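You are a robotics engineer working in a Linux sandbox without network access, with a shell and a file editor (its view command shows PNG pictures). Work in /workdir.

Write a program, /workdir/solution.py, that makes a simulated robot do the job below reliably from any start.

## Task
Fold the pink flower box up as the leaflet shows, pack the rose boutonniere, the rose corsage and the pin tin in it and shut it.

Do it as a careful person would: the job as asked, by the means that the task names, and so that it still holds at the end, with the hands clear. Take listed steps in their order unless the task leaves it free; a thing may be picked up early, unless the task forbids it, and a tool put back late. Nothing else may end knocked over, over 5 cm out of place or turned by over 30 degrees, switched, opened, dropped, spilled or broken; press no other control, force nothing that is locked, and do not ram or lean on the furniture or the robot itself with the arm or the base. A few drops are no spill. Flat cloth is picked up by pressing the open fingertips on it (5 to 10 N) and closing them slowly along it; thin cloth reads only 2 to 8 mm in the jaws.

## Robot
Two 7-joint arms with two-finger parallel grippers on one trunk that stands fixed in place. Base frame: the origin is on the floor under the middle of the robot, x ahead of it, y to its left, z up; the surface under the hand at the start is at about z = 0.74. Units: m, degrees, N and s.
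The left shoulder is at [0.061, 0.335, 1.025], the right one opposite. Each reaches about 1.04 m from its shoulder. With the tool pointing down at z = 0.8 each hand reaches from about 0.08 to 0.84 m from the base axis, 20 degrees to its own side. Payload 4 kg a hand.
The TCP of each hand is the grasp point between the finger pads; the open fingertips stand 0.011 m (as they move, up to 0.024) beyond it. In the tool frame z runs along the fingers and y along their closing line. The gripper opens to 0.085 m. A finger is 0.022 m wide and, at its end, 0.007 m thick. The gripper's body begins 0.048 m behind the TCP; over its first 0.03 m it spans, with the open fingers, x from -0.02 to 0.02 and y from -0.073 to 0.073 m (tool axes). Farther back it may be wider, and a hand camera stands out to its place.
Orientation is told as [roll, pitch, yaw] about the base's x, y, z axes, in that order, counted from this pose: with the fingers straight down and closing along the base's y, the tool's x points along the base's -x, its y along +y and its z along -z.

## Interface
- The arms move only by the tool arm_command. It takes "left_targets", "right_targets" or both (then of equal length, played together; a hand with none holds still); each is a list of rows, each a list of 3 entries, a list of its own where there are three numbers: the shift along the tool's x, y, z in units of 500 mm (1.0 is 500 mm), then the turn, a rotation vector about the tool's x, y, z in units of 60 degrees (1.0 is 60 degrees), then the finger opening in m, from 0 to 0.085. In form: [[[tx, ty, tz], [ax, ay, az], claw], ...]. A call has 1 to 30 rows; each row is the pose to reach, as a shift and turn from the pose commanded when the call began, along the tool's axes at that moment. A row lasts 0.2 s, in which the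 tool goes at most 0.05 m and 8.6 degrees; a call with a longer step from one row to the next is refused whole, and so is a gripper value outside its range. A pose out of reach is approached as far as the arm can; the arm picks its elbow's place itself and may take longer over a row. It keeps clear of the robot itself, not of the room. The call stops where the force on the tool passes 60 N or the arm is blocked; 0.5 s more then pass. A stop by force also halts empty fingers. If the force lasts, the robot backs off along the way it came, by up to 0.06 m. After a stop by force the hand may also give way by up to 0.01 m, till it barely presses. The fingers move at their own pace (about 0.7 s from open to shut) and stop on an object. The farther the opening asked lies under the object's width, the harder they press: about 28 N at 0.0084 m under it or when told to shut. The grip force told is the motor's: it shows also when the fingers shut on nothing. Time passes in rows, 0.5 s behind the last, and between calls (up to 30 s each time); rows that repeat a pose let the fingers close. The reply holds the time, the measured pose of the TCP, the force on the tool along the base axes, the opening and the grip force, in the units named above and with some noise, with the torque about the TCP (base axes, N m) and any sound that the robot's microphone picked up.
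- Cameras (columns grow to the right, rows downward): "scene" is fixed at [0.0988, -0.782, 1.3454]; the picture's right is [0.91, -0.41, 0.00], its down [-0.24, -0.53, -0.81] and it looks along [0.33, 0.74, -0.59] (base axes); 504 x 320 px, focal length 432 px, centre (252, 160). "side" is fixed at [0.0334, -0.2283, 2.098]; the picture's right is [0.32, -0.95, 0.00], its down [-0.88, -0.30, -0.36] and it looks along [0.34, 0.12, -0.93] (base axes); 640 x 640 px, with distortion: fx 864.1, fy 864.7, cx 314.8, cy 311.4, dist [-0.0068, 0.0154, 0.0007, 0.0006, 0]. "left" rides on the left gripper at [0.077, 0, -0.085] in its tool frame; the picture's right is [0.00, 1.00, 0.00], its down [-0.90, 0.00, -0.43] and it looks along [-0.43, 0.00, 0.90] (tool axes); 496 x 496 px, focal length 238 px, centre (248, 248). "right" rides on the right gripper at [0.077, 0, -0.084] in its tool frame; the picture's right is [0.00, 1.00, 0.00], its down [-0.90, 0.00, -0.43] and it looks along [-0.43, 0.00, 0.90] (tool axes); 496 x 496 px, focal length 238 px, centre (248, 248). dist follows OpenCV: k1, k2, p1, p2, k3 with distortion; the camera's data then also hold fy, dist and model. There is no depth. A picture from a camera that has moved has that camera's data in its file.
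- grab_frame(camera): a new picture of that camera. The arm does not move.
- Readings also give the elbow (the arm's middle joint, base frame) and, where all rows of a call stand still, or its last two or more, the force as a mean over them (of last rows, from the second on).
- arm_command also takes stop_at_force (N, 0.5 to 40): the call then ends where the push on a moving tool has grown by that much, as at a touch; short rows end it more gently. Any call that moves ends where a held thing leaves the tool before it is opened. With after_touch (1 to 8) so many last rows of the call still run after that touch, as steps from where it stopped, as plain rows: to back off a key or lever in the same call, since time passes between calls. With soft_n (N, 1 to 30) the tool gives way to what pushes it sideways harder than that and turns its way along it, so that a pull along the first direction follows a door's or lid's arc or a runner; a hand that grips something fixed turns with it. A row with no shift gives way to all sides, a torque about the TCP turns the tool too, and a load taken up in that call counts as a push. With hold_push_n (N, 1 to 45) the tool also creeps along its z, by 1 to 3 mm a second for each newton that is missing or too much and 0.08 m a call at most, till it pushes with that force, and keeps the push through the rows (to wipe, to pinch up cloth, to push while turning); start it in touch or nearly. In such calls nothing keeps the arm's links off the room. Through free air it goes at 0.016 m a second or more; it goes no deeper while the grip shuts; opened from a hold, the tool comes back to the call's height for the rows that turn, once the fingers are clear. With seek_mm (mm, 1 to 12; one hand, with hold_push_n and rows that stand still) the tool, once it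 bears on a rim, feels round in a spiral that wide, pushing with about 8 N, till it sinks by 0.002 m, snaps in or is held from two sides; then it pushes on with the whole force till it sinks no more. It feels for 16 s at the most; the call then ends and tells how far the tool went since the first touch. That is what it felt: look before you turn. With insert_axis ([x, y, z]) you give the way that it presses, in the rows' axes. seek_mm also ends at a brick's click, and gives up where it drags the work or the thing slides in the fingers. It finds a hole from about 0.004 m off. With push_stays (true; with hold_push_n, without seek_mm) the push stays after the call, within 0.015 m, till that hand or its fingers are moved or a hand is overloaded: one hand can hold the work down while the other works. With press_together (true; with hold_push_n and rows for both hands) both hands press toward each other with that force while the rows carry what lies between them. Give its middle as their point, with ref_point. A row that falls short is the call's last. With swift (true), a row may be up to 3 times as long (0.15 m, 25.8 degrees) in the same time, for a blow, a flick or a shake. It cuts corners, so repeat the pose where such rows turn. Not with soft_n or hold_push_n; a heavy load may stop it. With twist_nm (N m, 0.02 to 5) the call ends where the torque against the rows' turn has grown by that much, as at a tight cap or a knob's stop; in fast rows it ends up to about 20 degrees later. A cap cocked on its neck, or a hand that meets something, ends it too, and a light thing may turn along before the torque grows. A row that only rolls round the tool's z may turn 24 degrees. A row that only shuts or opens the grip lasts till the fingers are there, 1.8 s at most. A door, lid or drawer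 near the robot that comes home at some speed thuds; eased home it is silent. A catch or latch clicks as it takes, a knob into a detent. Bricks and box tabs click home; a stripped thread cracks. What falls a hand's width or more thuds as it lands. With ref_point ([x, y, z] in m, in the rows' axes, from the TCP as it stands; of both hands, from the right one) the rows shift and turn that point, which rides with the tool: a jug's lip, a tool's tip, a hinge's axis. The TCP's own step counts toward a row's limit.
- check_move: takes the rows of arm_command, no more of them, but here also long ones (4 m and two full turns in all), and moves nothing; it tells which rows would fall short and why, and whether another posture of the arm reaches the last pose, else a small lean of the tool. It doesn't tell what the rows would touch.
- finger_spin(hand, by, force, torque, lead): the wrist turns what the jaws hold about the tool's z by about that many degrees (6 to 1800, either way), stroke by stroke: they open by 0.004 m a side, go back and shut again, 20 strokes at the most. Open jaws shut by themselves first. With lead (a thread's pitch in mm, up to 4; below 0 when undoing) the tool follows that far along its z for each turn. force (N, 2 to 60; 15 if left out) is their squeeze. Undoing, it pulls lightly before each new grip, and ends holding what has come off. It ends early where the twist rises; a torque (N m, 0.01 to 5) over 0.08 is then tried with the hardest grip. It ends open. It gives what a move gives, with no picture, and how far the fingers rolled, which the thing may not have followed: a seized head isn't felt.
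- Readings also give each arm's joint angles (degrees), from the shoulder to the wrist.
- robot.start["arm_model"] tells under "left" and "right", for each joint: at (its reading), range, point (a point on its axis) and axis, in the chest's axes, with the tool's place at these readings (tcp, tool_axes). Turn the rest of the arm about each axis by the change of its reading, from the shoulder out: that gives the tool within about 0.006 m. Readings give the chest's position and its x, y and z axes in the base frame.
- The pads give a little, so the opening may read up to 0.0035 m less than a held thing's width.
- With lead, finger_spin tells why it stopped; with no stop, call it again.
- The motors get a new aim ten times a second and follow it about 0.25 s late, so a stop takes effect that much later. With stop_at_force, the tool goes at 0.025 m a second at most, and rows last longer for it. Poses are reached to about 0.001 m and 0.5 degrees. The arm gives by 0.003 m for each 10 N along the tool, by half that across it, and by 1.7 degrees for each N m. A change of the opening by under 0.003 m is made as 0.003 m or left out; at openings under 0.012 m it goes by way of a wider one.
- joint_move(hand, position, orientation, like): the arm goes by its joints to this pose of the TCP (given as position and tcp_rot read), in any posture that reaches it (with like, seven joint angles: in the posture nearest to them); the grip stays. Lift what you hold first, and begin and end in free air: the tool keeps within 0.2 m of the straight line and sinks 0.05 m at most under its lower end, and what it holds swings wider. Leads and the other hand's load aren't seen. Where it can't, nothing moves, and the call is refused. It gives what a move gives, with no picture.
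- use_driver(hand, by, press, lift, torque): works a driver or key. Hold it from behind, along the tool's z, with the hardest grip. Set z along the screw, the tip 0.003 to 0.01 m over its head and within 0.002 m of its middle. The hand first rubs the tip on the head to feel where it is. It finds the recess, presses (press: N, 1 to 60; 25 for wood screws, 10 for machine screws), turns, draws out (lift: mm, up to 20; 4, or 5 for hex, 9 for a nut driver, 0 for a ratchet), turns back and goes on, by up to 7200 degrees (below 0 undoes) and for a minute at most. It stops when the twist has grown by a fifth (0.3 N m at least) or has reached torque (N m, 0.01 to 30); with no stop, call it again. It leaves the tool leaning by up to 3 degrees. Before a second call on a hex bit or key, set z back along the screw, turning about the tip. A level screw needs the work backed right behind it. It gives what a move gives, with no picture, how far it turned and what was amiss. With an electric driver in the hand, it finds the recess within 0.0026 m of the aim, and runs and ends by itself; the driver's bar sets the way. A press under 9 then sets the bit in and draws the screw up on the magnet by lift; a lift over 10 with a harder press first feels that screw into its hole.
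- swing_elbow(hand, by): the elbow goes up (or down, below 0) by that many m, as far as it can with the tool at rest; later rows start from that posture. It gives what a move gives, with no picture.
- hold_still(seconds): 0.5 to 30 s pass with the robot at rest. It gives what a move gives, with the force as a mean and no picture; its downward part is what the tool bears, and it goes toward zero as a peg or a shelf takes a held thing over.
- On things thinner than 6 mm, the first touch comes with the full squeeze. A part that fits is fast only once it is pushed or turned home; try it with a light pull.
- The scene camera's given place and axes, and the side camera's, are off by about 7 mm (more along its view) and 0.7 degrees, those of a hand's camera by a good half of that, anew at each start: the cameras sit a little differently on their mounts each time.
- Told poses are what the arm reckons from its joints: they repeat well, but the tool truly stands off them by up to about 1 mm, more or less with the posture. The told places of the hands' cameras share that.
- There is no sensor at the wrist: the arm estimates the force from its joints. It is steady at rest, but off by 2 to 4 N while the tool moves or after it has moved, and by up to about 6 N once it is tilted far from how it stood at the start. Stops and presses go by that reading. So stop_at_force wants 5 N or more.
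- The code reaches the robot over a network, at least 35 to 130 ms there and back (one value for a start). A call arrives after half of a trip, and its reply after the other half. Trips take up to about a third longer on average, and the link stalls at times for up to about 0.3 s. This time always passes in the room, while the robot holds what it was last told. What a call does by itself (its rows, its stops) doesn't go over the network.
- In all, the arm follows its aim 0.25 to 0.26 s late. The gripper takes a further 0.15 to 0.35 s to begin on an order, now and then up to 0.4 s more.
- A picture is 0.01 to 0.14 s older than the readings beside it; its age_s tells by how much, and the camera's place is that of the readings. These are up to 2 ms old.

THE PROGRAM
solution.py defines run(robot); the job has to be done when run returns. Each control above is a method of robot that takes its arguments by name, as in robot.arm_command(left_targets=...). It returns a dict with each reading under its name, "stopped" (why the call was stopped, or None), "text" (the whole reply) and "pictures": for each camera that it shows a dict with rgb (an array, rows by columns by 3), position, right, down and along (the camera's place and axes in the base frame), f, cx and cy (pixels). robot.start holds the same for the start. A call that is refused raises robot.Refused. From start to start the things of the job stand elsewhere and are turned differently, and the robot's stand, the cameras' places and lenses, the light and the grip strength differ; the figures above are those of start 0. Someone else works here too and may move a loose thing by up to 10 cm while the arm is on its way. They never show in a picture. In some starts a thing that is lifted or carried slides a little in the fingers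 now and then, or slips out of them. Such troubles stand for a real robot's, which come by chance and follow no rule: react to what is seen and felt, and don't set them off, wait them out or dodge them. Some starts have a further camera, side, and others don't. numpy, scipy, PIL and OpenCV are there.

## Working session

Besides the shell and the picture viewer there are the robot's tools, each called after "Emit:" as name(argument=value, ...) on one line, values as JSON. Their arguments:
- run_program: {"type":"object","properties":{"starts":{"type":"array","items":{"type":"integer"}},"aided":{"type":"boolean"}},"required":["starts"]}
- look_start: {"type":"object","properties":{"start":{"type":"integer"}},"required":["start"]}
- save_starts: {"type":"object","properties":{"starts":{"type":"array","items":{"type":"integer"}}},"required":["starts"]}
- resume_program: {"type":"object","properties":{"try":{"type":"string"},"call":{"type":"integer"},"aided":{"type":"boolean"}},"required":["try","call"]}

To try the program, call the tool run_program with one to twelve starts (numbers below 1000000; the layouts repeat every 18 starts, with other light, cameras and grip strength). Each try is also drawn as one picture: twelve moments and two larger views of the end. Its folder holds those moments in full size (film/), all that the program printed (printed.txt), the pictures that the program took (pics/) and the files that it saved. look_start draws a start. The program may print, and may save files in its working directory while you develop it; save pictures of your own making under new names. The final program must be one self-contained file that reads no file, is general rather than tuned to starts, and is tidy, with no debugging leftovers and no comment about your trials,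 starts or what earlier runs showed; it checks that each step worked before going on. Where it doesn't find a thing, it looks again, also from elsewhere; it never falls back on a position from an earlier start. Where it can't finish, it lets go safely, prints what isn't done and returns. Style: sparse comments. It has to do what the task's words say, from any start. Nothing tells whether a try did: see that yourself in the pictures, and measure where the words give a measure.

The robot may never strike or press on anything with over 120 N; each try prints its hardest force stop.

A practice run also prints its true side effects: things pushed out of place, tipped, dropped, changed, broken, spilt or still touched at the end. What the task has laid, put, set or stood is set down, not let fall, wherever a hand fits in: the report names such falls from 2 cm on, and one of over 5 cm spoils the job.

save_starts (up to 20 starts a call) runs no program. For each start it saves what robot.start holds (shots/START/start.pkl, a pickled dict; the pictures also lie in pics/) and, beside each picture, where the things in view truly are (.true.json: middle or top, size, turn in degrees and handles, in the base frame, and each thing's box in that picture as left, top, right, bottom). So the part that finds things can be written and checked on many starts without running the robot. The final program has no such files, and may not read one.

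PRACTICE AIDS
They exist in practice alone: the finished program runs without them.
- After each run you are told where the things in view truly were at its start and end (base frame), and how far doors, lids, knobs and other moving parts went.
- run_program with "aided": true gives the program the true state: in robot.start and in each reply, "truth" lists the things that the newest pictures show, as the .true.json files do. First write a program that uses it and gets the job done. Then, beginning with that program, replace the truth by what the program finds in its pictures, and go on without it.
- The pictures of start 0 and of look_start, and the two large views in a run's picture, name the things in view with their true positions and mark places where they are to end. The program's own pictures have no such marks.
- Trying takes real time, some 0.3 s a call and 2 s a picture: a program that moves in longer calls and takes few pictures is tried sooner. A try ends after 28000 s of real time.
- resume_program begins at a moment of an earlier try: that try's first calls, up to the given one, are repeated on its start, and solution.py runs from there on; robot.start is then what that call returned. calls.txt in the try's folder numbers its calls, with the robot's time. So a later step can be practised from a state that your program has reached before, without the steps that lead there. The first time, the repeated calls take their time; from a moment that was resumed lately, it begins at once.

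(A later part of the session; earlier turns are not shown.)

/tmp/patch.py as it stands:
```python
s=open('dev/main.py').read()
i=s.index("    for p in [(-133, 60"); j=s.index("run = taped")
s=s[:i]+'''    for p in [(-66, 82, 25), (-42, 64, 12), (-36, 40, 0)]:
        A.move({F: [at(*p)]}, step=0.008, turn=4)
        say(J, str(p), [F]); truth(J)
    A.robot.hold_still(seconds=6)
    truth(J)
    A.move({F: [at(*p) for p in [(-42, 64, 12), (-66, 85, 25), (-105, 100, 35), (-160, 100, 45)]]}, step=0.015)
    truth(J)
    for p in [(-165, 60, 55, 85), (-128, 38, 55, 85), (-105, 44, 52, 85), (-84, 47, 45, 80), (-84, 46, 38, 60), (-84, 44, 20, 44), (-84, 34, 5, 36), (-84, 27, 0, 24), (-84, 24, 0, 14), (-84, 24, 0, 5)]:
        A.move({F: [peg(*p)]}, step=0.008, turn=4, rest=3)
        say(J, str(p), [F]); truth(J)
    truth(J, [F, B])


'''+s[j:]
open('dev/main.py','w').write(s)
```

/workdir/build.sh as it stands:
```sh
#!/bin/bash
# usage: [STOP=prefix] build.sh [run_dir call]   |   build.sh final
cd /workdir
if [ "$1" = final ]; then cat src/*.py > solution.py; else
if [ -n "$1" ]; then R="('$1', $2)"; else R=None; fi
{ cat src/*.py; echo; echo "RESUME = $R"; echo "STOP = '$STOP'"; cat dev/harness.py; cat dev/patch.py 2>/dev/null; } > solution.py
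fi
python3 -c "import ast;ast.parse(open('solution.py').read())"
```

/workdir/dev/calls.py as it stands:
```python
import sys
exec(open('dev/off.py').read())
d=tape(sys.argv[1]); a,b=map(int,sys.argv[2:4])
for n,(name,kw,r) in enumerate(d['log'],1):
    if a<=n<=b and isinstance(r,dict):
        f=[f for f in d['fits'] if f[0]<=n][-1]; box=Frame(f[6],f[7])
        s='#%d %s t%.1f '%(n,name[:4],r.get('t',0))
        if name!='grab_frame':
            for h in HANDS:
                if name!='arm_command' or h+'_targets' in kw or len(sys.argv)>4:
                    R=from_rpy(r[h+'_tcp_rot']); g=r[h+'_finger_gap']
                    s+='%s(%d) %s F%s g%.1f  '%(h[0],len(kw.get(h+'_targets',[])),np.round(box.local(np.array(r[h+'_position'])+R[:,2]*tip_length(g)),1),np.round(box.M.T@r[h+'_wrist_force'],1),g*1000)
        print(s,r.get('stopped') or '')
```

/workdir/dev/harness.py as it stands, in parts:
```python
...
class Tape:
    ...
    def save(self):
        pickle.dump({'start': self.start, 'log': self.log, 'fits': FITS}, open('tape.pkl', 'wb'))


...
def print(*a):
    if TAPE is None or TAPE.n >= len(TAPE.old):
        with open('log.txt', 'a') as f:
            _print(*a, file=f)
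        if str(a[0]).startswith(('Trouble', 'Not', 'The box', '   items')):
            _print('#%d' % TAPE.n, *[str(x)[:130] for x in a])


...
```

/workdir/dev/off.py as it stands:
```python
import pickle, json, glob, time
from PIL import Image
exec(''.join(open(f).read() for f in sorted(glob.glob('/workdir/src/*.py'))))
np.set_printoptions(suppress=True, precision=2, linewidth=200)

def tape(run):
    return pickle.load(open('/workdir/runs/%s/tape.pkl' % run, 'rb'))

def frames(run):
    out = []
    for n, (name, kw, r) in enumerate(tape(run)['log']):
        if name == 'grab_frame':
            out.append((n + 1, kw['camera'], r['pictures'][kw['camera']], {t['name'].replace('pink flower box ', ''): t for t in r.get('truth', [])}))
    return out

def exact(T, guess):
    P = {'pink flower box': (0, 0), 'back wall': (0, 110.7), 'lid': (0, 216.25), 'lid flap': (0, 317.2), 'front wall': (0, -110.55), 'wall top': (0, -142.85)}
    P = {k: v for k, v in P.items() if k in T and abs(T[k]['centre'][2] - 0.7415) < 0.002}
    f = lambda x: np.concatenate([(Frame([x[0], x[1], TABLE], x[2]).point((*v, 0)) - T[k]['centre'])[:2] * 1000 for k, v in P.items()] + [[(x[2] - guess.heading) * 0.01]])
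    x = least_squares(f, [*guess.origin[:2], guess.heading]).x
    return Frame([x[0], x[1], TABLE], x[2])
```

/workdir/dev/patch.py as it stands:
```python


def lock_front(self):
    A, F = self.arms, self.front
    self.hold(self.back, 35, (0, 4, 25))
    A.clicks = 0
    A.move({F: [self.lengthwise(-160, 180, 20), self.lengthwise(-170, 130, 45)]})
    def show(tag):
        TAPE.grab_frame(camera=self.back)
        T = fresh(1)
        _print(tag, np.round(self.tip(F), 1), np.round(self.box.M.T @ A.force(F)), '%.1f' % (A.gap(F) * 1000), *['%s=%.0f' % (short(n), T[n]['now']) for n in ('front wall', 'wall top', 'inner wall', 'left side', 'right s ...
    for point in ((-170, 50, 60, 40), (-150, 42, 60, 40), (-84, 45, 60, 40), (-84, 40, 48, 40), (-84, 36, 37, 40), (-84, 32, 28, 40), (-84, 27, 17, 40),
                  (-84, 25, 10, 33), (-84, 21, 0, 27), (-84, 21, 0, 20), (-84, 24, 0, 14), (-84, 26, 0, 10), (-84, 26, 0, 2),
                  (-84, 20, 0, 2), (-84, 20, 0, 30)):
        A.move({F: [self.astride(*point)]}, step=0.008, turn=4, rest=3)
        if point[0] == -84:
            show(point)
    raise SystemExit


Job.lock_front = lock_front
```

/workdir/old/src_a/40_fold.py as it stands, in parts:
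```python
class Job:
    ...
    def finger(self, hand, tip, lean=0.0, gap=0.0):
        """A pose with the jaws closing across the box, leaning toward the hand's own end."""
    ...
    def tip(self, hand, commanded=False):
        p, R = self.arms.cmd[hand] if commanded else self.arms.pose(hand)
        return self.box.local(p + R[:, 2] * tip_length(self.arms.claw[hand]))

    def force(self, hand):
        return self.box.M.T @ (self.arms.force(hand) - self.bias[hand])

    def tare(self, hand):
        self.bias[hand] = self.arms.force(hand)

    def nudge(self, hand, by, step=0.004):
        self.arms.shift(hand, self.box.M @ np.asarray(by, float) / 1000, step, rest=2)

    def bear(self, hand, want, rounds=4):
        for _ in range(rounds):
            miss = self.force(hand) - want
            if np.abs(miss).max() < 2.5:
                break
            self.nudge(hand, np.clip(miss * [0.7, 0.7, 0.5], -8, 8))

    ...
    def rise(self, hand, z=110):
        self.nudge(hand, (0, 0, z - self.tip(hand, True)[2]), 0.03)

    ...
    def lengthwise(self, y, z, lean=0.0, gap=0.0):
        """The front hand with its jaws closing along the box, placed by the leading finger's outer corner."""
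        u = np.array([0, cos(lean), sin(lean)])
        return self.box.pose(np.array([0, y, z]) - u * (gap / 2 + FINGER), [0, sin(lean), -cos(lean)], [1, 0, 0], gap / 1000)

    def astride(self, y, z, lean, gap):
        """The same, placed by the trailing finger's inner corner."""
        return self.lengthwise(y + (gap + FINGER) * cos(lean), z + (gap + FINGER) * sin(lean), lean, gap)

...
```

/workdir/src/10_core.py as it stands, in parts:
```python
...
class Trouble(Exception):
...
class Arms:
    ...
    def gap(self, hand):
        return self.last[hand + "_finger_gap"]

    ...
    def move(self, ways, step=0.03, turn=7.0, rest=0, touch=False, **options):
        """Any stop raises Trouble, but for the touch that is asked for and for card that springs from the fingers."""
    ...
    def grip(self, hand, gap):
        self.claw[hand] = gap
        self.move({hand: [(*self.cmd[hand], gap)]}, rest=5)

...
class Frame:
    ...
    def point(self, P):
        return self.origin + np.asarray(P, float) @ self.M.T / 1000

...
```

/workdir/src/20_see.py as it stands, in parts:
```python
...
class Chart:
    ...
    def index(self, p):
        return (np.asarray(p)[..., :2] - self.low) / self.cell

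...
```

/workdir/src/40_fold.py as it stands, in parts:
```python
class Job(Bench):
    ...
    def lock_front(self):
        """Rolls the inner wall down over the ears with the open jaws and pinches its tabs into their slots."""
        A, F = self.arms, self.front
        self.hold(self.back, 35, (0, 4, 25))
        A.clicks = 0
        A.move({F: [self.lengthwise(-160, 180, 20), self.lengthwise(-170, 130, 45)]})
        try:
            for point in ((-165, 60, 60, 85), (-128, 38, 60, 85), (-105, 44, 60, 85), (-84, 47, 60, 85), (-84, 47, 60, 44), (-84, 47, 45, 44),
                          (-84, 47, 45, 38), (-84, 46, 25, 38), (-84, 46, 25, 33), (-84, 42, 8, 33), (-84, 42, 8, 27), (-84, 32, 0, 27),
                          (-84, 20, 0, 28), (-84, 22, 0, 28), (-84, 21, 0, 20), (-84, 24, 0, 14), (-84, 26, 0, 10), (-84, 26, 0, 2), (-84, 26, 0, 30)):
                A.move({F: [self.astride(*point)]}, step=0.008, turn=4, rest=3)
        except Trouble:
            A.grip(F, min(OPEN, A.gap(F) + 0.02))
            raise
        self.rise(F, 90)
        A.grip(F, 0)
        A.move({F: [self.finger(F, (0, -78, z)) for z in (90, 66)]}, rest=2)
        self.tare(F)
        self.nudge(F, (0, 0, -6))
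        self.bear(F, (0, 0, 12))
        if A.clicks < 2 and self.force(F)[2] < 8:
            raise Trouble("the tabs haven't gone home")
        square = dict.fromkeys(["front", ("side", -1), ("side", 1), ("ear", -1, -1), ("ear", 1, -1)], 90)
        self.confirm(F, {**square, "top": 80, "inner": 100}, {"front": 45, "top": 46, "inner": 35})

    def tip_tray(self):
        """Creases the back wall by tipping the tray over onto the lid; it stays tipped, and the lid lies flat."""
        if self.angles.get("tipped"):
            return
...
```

Emit:
resume_program(try="035_start0", call=39, aided=true)

```text
start 0: the program ran to its end; ended at 381 s after 181 calls; force stops 0; side effects: wedding box is still touched; wedding box front is still touched; picture: runs/040_start0/film.png
truly, at the start (base frame, m): pink flower box middle [0.463, -0.114, 0.741], turned -14.0 degrees; rose boutonniere middle [0.449, -0.391, 0.753], turned 7.0 degrees; pink flower box inside top [0.464, -0.113, 0.743], turned -14.0 degrees; rose corsage middle [0.588, 0.284, 0.755], turned 21.0 degrees; pin tin middle [0.357, -0.377, 0.75], turned -62.0 degrees; pink flower box left lid wing middle [0.414, 0.124, 0.741], turned to 0.0 degrees (shut 90.0, open 0.0); pink flower box lid middle [0.515, 0.096, 0.741], turned to 0.0 degrees (shut 90.0, open 0.0); pink flower box left back ear middle [0.377, 0.018, 0.741], turned to 0.0 degrees (shut 90.0, open 0.0); pink flower box back wall middle [0.49, -0.007, 0.741], turned to -0.0 degrees (shut 90.0, open 0.0); pink flower box lid flap middle [0.539, 0.194, 0.741], turned to 0.0 degrees (shut 90.0, open 0.0); pink flower box right lid wing middle [0.617, 0.074, 0.741], turned to 0.0 degrees (shut 90.0, open 0.0);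 pink flower box inner wall middle [0.421, -0.284, 0.741], turned to -0.0 degrees (shut 90.0, open 0.0); pink flower box wall top middle [0.429, -0.253, 0.741], turned to -0.0 degrees (shut 90.0, open 0.0); pink flower box right back ear middle [0.601, -0.037, 0.741], turned to 0.0 degrees (shut 90.0, open 0.0); pink flower box front wall middle [0.437, -0.222, 0.741], turned to -0.0 degrees (shut 90.0, open 0.0); pink flower box left side middle [0.351, -0.086, 0.741], turned to -0.0 degrees (shut 90.0, open 0.0)
truly, at the end (base frame, m): pink flower box middle [0.449, -0.065, 0.741], turned -1.0 degrees; rose boutonniere middle [0.449, -0.391, 0.753], turned 7.0 degrees; pink flower box inside top [0.449, -0.063, 0.743], turned -1.0 degrees; rose corsage middle [0.588, 0.284, 0.755], turned 21.0 degrees; pin tin middle [0.357, -0.377, 0.75], turned -62.0 degrees; pink flower box inner wall middle [0.448, -0.135, 0.773], turned to 88.2 degrees (shut 90.0, open 0.0); pink flower box front wall middle [0.448, -0.147, 0.771], turned to 89.0 degrees (shut 90.0, open 0.0); pink flower box wall top middle [0.448, -0.144, 0.8], turned to 79.9 degrees (shut 90.0, open 0.0); pink flower box right front ear middle [0.505, -0.144, 0.77], turned to 89.6 degrees (shut 90.0, open 0.0); pink flower box left front ear middle [0.391, -0.143, 0.77], turned to 89.6 degrees (shut 90.0, open 0.0); pink flower box left back ear middle [0.393, 0.016, 0.77], turned to 84.8 degrees (shut 90.0, open 0.0); pink flower box right back ear middle [0.507, 0.016, 0.77], turned to 82.9 degrees (shut 90.0, open 0.0); pink flower box back wall middle [0.45, 0.046, 0.742], turned to 0.2 degrees (shut 90.0, open 0.0); pink flower box right side middle [0.535, -0.066, 0.771], turned to 90.3 degrees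 (shut 90.0, open 0.0); pink flower box left side middle [0.363, -0.064, 0.771], turned to 90.5 degrees (shut 90.0, open 0.0); pink flower box lid middle [0.451, 0.151, 0.742], turned to -0.2 degrees (shut 90.0, open 0.0)
truly, parts that move: pink flower box left lid wing turns from 90 (shut) to 0 (open) degrees: 0 at the start, 0 to 0 on the way, 0 at the end; pink flower box lid turns from 90 (shut) to 0 (open) degrees: 0 at the start, -0.2 to 0 on the way, -0.2 at the end; pink flower box left back ear turns from 90 (shut) to 0 (open) degrees: 0 at the start, -74.2 to 145.7 on the way, 84.8 at the end; pink flower box back wall turns from 90 (shut) to 0 (open) degrees: -0 at the start, -0 to 0.7 on the way, 0.2 at the end; pink flower box lid flap turns from 90 (shut) to 0 (open) degrees: 0 at the start, 0 to 0 on the way, 0 at the end; pink flower box right lid wing turns from 90 (shut) to 0 (open) degrees: 0 at the start, 0 to 0 on the way, 0 at the end; pink flower box inner wall turns from 90 (shut) to 0 (open) degrees: -0 at the start, -0 to 88.2 on the way, 88.2 at the end; pink flower box wall top turns from 90 (shut) to 0 (open) degrees: -0 at the start, -0 to 98.2 on the way, 79.9 at the end
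(-84, 45, 60, 40) [  0.7 -75.4  61.9] [ 2. -4. -1.] 40.9 fw=85 wt=48 iw=6 ls=86 rs=84 lfe=89 rfe=89 0
(-84, 40, 48, 40) [  0.4 -71.5  54.8] [ 1. -1.  0.] 40.3 fw=87 wt=67 iw=8 ls=86 rs=85 lfe=89 rfe=91 0
(-84, 36, 37, 40) [  0.9 -68.5  48.4] [ 2. -2.  1.] 40.3 fw=90 wt=80 iw=11 ls=88 rs=88 lfe=94 rfe=97 0
(-84, 32, 28, 40) [  1.  -67.1  42.4] [ 2. -3.  5.] 40.9 fw=90 wt=89 iw=18 ls=89 rs=89 lfe=94 rfe=93 0
(-84, 27, 17, 40) [  0.6 -64.6  34.2] [ 0. -1.  4.] 40.9 fw=90 wt=98 iw=23 ls=90 rs=90 lfe=92 rfe=91 0
(-84, 25, 10, 33) [  0.6 -66.6  29.4] [-0.  2.  5.] 33.6 fw=90 wt=98 iw=39 ls=90 rs=90 lfe=91 rfe=90 0
(-84, 21, 0, 27) [  0.5 -69.6  21.6] [-0.  2.  4.] 27.5 fw=90 wt=98 iw=55 ls=90 rs=90 lfe=90 rfe=90 0
(-84, 21, 0, 20) [  0.8 -72.2  21. ] [1. 3. 1.] 23.2 fw=90 wt=97 iw=63 ls=90 rs=90 lfe=90 rfe=90 0
(-84, 24, 0, 14) [ -0.  -74.6  21.6] [ 2.  5. -4.] 20.9 fw=89 wt=91 iw=72 ls=90 rs=90 lfe=90 rfe=90 0
(-84, 26, 0, 10) [ -0.5 -76.4  23.2] [ 4.  5. -5.] 19.1 fw=89 wt=86 iw=80 ls=90 rs=90 lfe=90 rfe=90 0
(-84, 26, 0, 2) [ -0.1 -77.9  23.2] [ 3.  8. -6.] 17.7 fw=89 wt=81 iw=86 ls=90 rs=90 lfe=90 rfe=90 0
(-84, 20, 0, 2) [ -0.1 -78.2  22.7] [0. 6. 6.] 17.7 fw=89 wt=80 iw=88 ls=90 rs=90 lfe=90 rfe=90 0
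(-84, 20, 0, 30) [  0.7 -71.5  19.3] [ 1. -5. -1.] 31.3 fw=89 wt=80 iw=88 ls=90 rs=90 lfe=90 rfe=90 0
```

```bash
cd /workdir && grep " out \| fit\|t=" runs/040_start0/log.txt | cut -c1-130 | awk '!/ out /||NR%2==0'
```

```text
  #39 fit2 1.00 [ 0.449 -0.061] 89.4 | T  | off [-0.   0.1] -0.4 t0
#39 t=72 folding a side up
  #45 fit2 1.00 [ 0.449 -0.062] 89.3 | T  | off [-0.3  0.5] -0.3 t0
  #51 fit1 1.00 [ 0.449 -0.062] 89.4 | T  | off [-0.1  0.5] -0.4 t0
  #71 out 0/2417 | T lbe=-41 lfe=-41 ls=94 | off [ 0.9 -0.5] 0.6 t0
#71 t=128 folding a side up
  #92 out 0/6527 | T lbe=-41 lfe=-41 ls=94 rbe=-36 rfe=-36 rs=92 | off [ 0.9 -0.5] 0.6 t0
#95 t=172 folding an ear in
  #107 out 3/1340 | T lbe=-41 lfe=-41 ls=94 rbe=-36 rfe=84 rs=85 | off [ 0.9 -0.5] 0.6 t0
#107 t=196 folding an ear in
  #114 out 1/1205 | T lbe=-41 lfe=86 ls=84 rbe=-36 rfe=84 rs=85 | off [1.9 0.6] 0.6 t0
#117 t=217 folding an ear in
  #125 fit2 0.82 [ 0.45  -0.061] 89.9 s-=87 s+=90 | T lbe=-41 lfe=86 ls=84 rbe=-36 rfe=84 rs=85 | off [-0.2 -0.4] 0.1 t0
  #131 fit1 0.99 [ 0.449 -0.061] 89.7 s-=86 s+=88 | T lbe=-41 lfe=86 ls=84 rbe=-36 rfe=84 rs=85 | off [ 0.8 -0.2] 0.3 t0
  #141 out 0/590 | T lbe=-41 lfe=86 ls=84 rbe=83 rfe=84 rs=81 | off [ 0.8 -0.2] 0.3 t0
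#141 t=260 folding an ear in
  #148 out 0/1458 | T lbe=85 lfe=86 ls=85 rbe=83 rfe=84 rs=81 | off [ 0.8 -0.2] 0.3 t0
#151 t=283 raising the front wall
  #160 fit2 0.98 [ 0.449 -0.061] 89.6 s-=88 s+=84 | T lbe=85 lfe=86 ls=85 rbe=83 rfe=84 rs=81 | off [0.2 0.3] 0.4 t0
  #166 fit1 0.99 [ 0.449 -0.062] 89.7 s-=88 s+=84 | T lbe=85 lfe=86 ls=85 rbe=83 rfe=84 rs=81 | off [ 0.2 -0.4] 0.3 t0
  #191 out 0/13677 | T fw=41 iw=6 lbe=85 lfe=86 ls=86 rbe=83 rfe=84 rs=85 wt=46 | off [ 0.2 -0.4] 0.3 t0
#191 t=349 locking the front wall
```

```bash
cd /workdir && python3 - <<'E'
s=open('dev/patch.py').read()
a=s.index('                  (-84, 25, 10, 33)'); b=s.index('        A.move({F: [self.astride')
s=s[:a]+'''                  (-84, 20, 8, 36), (-84, 12, 0, 30), (-84, 10, 0, 21), (-84, 11, 0, 12), (-84, 12, 0, 0), (-84, 12, 0, 30)):
'''+s[b:]
s=s.replace("if point[0] == -84:","if point[0] == -84 and point[1] < 30:")
open('dev/patch.py','w').write(s)
E
./build.sh 040_start0 191
```

```text
(no output)
```

Emit:
resume_program(try="040_start0", call=191, aided=true)

```text
start 0: the program ran to its end; ended at 380 s after 21 calls; force stops 0; side effects: wedding box is still touched; wedding box front is still touched; picture: runs/041_start0/film.png
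truly, at the start (base frame, m): pink flower box middle [0.463, -0.114, 0.741], turned -14.0 degrees; rose boutonniere middle [0.449, -0.391, 0.753], turned 7.0 degrees; pink flower box inside top [0.464, -0.113, 0.743], turned -14.0 degrees; rose corsage middle [0.588, 0.284, 0.755], turned 21.0 degrees; pin tin middle [0.357, -0.377, 0.75], turned -62.0 degrees; pink flower box left lid wing middle [0.414, 0.124, 0.741], turned to 0.0 degrees (shut 90.0, open 0.0); pink flower box lid middle [0.515, 0.096, 0.741], turned to 0.0 degrees (shut 90.0, open 0.0); pink flower box left back ear middle [0.377, 0.018, 0.741], turned to 0.0 degrees (shut 90.0, open 0.0); pink flower box back wall middle [0.49, -0.007, 0.741], turned to -0.0 degrees (shut 90.0, open 0.0); pink flower box lid flap middle [0.539, 0.194, 0.741], turned to 0.0 degrees (shut 90.0, open 0.0); pink flower box right lid wing middle [0.617, 0.074, 0.741], turned to 0.0 degrees (shut 90.0, open 0.0); pink flower box inner wall middle [0.421, -0.284, 0.741], turned to -0.0 degrees (shut 90.0, open 0.0); pink flower box wall top middle [0.429, -0.253, 0.741], turned to -0.0 degrees (shut 90.0, open 0.0); pink flower box right back ear middle [0.601, -0.037, 0.741], turned to 0.0 degrees (shut 90.0, open 0.0); pink flower box front wall middle [0.437, -0.222, 0.741], turned to -0.0 degrees (shut 90.0, open 0.0); pink flower box left side middle [0.351, -0.086, 0.741], turned to -0.0 degrees (shut 90.0, open 0.0)
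truly, at the end (base frame, m): pink flower box middle [0.449, -0.065, 0.741], turned 0.0 degrees; rose boutonniere middle [0.449, -0.391, 0.753], turned 7.0 degrees; pink flower box inside top [0.449, -0.063, 0.743], turned 0.0 degrees; rose corsage middle [0.588, 0.284, 0.755], turned 21.0 degrees; pin tin middle [0.357, -0.377, 0.75], turned -62.0 degrees; pink flower box inner wall middle [0.449, -0.14, 0.772], turned to 99.7 degrees (shut 90.0, open 0.0); pink flower box front wall middle [0.449, -0.147, 0.771], turned to 89.6 degrees (shut 90.0, open 0.0); pink flower box wall top middle [0.449, -0.143, 0.8], turned to 79.5 degrees (shut 90.0, open 0.0); pink flower box right front ear middle [0.506, -0.144, 0.77], turned to 89.6 degrees (shut 90.0, open 0.0); pink flower box left front ear middle [0.392, -0.143, 0.77], turned to 89.6 degrees (shut 90.0, open 0.0); pink flower box left back ear middle [0.393, 0.016, 0.77], turned to 84.8 degrees (shut 90.0, open 0.0); pink flower box right back ear middle [0.507, 0.017, 0.77], turned to 82.9 degrees (shut 90.0, open 0.0); pink flower box back wall middle [0.45, 0.046, 0.742], turned to 0.2 degrees (shut 90.0, open 0.0); pink flower box right side middle [0.536, -0.065, 0.771], turned to 90.4 degrees (shut 90.0, open 0.0); pink flower box left side middle [0.363, -0.064, 0.771], turned to 90.4 degrees (shut 90.0, open 0.0); pink flower box lid middle [0.451, 0.151, 0.742], turned to -0.2 degrees (shut 90.0, open 0.0)
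truly, parts that move: pink flower box left lid wing turns from 90 (shut) to 0 (open) degrees: 0 at the start, 0 to 0 on the way, 0 at the end; pink flower box lid turns from 90 (shut) to 0 (open) degrees: 0 at the start, -0.2 to 0 on the way, -0.2 at the end; pink flower box left back ear turns from 90 (shut) to 0 (open) degrees: 0 at the start, -74.2 to 145.7 on the way, 84.8 at the end; pink flower box back wall turns from 90 (shut) to 0 (open) degrees: -0 at the start, -0 to 0.2 on the way, 0.2 at the end; pink flower box lid flap turns from 90 (shut) to 0 (open) degrees: 0 at the start, 0 to 0 on the way, 0 at the end; pink flower box right lid wing turns from 90 (shut) to 0 (open) degrees: 0 at the start, 0 to 0 on the way, 0 at the end; pink flower box inner wall turns from 90 (shut) to 0 (open) degrees: -0 at the start, -0 to 109.4 on the way, 99.7 at the end; pink flower box wall top turns from 90 (shut) to 0 (open) degrees: -0 at the start, -0 to 98 on the way, 79.5 at the end
(-84, 27, 17, 40) [  1.1 -64.4  35.1] [ 1. -1.  4.] 40.9 fw=90 wt=98 iw=23 ls=90 rs=90 lfe=92 rfe=92 0
(-84, 20, 8, 36) [  1.4 -65.   23.5] [1. 2. 3.] 36.5 fw=90 wt=98 iw=42 ls=90 rs=90 lfe=90 rfe=90 0
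(-84, 12, 0, 30) [  0.8 -68.3  12.5] [0. 1. 3.] 30.4 fw=90 wt=98 iw=57 ls=90 rs=90 lfe=90 rfe=90 0
(-84, 10, 0, 21) [  0.8 -71.1  11.3] [2. 3. 2.] 25.5 fw=89 wt=96 iw=65 ls=90 rs=90 lfe=90 rfe=90 0
(-84, 11, 0, 12) [  0.9 -75.9  12. ] [3. 4. 2.] 18.8 fw=89 wt=78 iw=91 ls=90 rs=90 lfe=90 rfe=90 0
(-84, 12, 0, 0) [  1.  -81.8  13.2] [2. 5. 1.] 9.3 fw=90 wt=71 iw=109 ls=90 rs=90 lfe=90 rfe=90 0
(-84, 12, 0, 30) [  0.8 -70.8  11.8] [ 2. -3.  1.] 30.7 fw=90 wt=80 iw=100 ls=90 rs=90 lfe=90 rfe=90 0
```

```bash
cd /workdir && python3 - <<'E'
def sub(f,a,b):
    s=open(f).read(); assert s.count(a)==1,(f,a,s.count(a)); open(f,'w').write(s.replace(a,b))
s=open('src/40_fold.py').read()
a=s.index('        A.clicks = 0'); b=s.index('        square = dict')
s=s[:a]+'''        A.clicks = 0
        A.move({F: [self.lengthwise(-160, 180, 20), self.lengthwise(-170, 130, 45)]})
        try:
            for way in ([(-170, 50, 60, 40)], [(-150, 42, 60, 40), (-84, 45, 60, 40)], [(-84, 40, 48, 40), (-84, 36, 37, 40), (-84, 32, 28, 40), (-84, 27, 17, 40)],
                        [(-84, 20, 8, 36)], [(-84, 12, 0, 30)], [(-84, 10, 0, 21)], [(-84, 11, 0, 12)], [(-84, 12, 0, 0)]):
                A.move({F: [self.astride(*point) for point in way]}, step=0.008, turn=4, rest=3)
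            for lean in (4, 8):
                if A.gap(F) > 0.012:
                    A.move({F: [self.astride(-87, 13, lean, 0), self.astride(-84, 12, 0, 0)]}, step=0.002, turn=2, rest=3)
            A.move({F: [self.astride(-84, 12, 0, 12), self.astride(-88, 12, 0, 30)]}, step=0.008, rest=3)
        except Trouble:
            A.grip(F, 0.06)
            raise
        self.rise(F, 90)
        A.grip(F, 0)
        A.move({F: [self.finger(F, (0, -78, z)) for z in (90, 66)]}, rest=2)
        self.tare(F)
        self.nudge(F, (0, 0, -6))
        for newtons in (12, 22):
            if A.clicks < 2:
                self.bear(F, (0, 0, newtons))
        if A.clicks < 2 and not (self.force(F)[2] > 15 and self.tip(F)[2] < 63):
            raise Trouble("the tabs haven't gone home")
'''+s[b:]
open('src/40_fold.py','w').write(s)
E
rm dev/patch.py
python3 dev/calls.py 035_start4 350 392 | grep -v grab | cut -c1-100; python3 dev/calls.py 035_start16 428 446 | grep -v grab | cut -c1-100
python3 - <<'E'
exec(open('dev/off.py').read())
F=frames('035_start4'); print([(n,c[0]) for n,c,_,_ in F if n>344])
F=frames('035_start16'); print([(n,c[0]) for n,c,_,_ in F if 420<n<470])
E
```

```text
#350 arm_ t654.4 r(6) [  65.4 -331.6  222.9] F[-0.6 -2.4 -0.1] g36.0   
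#351 arm_ t656.0 r(5) [  64.8 -331.4  112.5] F[ 1.1 -0.9 -1.1] g36.0   
#353 arm_ t657.8 r(3) [  66.7 -332.1   42.4] F[ 0.5 -3.8  0. ] g36.0   
#354 arm_ t660.2 r(3) [  66.6 -332.4    2.6] F[ 1.8 -2.   0.3] g36.0   
#355 arm_ t663.2 r(6) [  66.7 -332.5    1.5] F[ 1.7 -1.9  0.5] g9.2   
#356 arm_ t664.2 r(2) [  66.4 -331.9   39.8] F[ 0.2 -1.4  0.1] g9.2   
#357 arm_ t665.3 r(2) [  66.4 -331.6   89.2] F[ 0.1 -2.1 -2.3] g9.2   
#358 arm_ t669.0 r(15) [34.  -7.6 89. ] F[-0.6 -2.6 -0.1] g9.2   
#359 arm_ t670.0 r(2) [ 34.   -8.1 109.7] F[ 0.2 -2.2 -0.4] g9.2   
#362 arm_ t671.9 r(3) [34.1 -7.9 67.3] F[ 1.  -2.  -1.2] g9.2   
#363 arm_ t675.2 r(4) [34.  -7.6  4.9] F[-0.5 -1.7 -1.1] g9.2   
#364 arm_ t677.5 r(6) [34.  -7.6  5.2] F[-0.5 -1.4 -1.3] g22.0   
#365 arm_ t679.0 r(4) [ 34.5  -7.5 119.5] F[ 1.5 -1.  -0.8] g22.0   
#367 arm_ t680.5 r(4) [ 33.9  -7.9 214.3] F[ 0.4 -1.6 -1.7] g22.0   
#368 arm_ t684.0 r(14) [  27.5 -341.7  356.4] F[ 1.8 -3.  -1.1] g22.0   
#369 arm_ t686.2 r(6) [  27.6 -341.8  356.4] F[ 2.1 -3.3 -1.2] g0.0   
#370 arm_ t687.3 l(2) [ 36.  377.3 357.2] F[0.1 0.2 0.1] g0.0   
#373 arm_ t690.4 l(6) [ 33.6 377.3 363.9] F[0.2 0.1 0.1] g66.4   
#374 arm_ t692.5 l(7) [181.6 405.7 226.1] F[-0.1  0.7  2.9] g66.4   
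#375 arm_ t694.1 l(5) [181.1 406.2 116.5] F[ 0.2 -0.6  2.5] g66.4   
#377 arm_ t695.6 l(3) [182.1 404.8  46.8] F[-0.1 -0.1  2.3] g66.4   
#378 arm_ t698.0 l(3) [182.  405.5   6.9] F[ 0.8 -0.8  0.5] g66.4   
#379 arm_ t700.5 l(6) [182.  405.6   1.4] F[ 0.6 -0.8  0.7] g37.2   
#380 arm_ t701.5 l(2) [182.1 405.1  40. ] F[ 1.  -0.1  1.1] g37.2   
#381 arm_ t703.4 l(6) [181.7 405.6 214.4] F[ 0.3 -0.   0.5] g37.2   
#382 arm_ t707.0 l(15) [-20.5 -18.6 213.4] F[0.2 0.6 1. ] g37.2   
#383 arm_ t708.7 l(5) [-20.4 -18.3 108.6] F[1.3 0.4 1.2] g37.2   
#386 arm_ t710.4 l(3) [-19.6 -18.2  66.4] F[0.4 0.7 2.1] g37.2   
#387 arm_ t713.8 l(4) [-20.1 -17.8   4.2] F[-0.6 -0.9  1.8] g37.2   
#388 arm_ t716.0 l(6) [-20.1 -17.8   6.7] F[-0.4 -0.4  1.6] g52.0   
#389 arm_ t717.6 l(4) [-20.1 -17.9 119.3] F[-0.3  1.2  2.3] g52.0   
#391 arm_ t719.2 l(4) [-19.6 -17.7 214.8] F[0.3 1.1 1.1] g52.4   
#392 arm_ t722.7 l(14) [ 37.3 379.9 360. ] F[-1.1  1.6  2.5] g52.0   
#428 arm_ t758.2 l(8) [ -99.3 -360.7  226.5] F[-1.3  3.  -1. ] g65.9   
#429 arm_ t759.8 l(5) [ -99.2 -360.2  116.4] F[-1.   2.   0.3] g65.9   
#431 arm_ t761.1 l(3) [-101.2 -362.1   46.8] F[-0.6  1.7  0.3] g65.9   
#432 arm_ t763.5 l(3) [-101.5 -362.8    6.6] F[-1.3  2.2  0.2] g65.9   
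#433 arm_ t765.8 l(6) [-100.9 -363.     3.5] F[-1.4  1.4  4.6] g36.4   
#434 arm_ t766.8 l(2) [-101.  -363.1   40. ] F[-0.6  1.4 -0.1] g36.4   
#435 arm_ t767.8 l(2) [-101.6 -362.9   90.4] F[ 0.7  1.9 -0.4] g36.4   
#436 arm_ t771.9 l(17) [-19.2 -18.   88.6] F[-0.7  1.9  0.1] g36.7   
#437 arm_ t772.8 l(2) [-19.4 -18.  109.1] F[-0.9  2.6  0.1] g36.7   
#440 arm_ t774.3 l(3) [-19.2 -18.   66.4] F[-0.9  1.8  1.3] g36.7   
#441 arm_ t777.5 l(4) [-19.7 -19.    6.6] F[-1.5  1.6  6.1] g36.7   
#442 arm_ t780.5 l(6) [-19.9 -18.9   9. ] F[0.  1.9 1.4] g51.8   
#443 arm_ t781.9 l(4) [-19.4 -18.3 119.7] F[-0.5  1.8 -1.6] g51.8   
#445 arm_ t783.5 l(4) [-19.3 -18.2 214.9] F[-0.8  2.4 -0.1] g51.8   
#446 arm_ t786.8 l(13) [ -79.9 -202.9  360.5] F[-1.2  1.3 -0.5] g51.8   
[(347, 'l'), (348, 'r'), (352, 'r'), (360, 'l'), (361, 'r'), (366, 'r'), (371, 'l'), (372, 'r'), (376, 'l'), (384, 'l'), (385, 'r'), (390, 'l'), (395, 'l'), (396, 'r'), (399, 'l'), (400, 'r'), (404, 'r'), (412, 'l'), (413, 'r'), (418, 'r'), (423, 'r'), (424, 'l'), (445, 'r'), (446, 'l')]
[(425, 'l'), (426, 'r'), (430, 'l'), (438, 'l'), (439, 'r'), (444, 'l'), (449, 'l'), (450, 'r'), (454, 'r'), (462, 'l'), (463, 'r'), (468, 'r')]
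```

```bash
cd /workdir && python3 - <<'E'
exec(open('dev/off.py').read())
def g(run,n,box,z=2):
    p=[p for m,c,p,T in frames(run) if m==n][0]
    im=Image.fromarray(np.uint8(p['rgb'])).crop(box)
    return im.resize((400,400),Image.LANCZOS)
ims=[g('035_start4',376,(148,130,348,330)),g('035_start4',384,(98,130,398,430)),g('035_start4',390,(98,80,398,380)),g('035_start4',418,(98,80,398,380)),
     g('035_start16',430,(148,130,348,330)),g('035_start16',438,(98,130,398,430)),g('035_start16',444,(98,130,398,430)),g('035_start17',[n for n,c,_,_ in frames('035_start17') if n>458][0],(248,40,496,288))]
W=Image.new('RGB',(1600,800))
for i,im in enumerate(ims): W.paste(im,(i%4*400,i//4*400))
W.save('/tmp/a.png')
E
```

```text
(no output)
```

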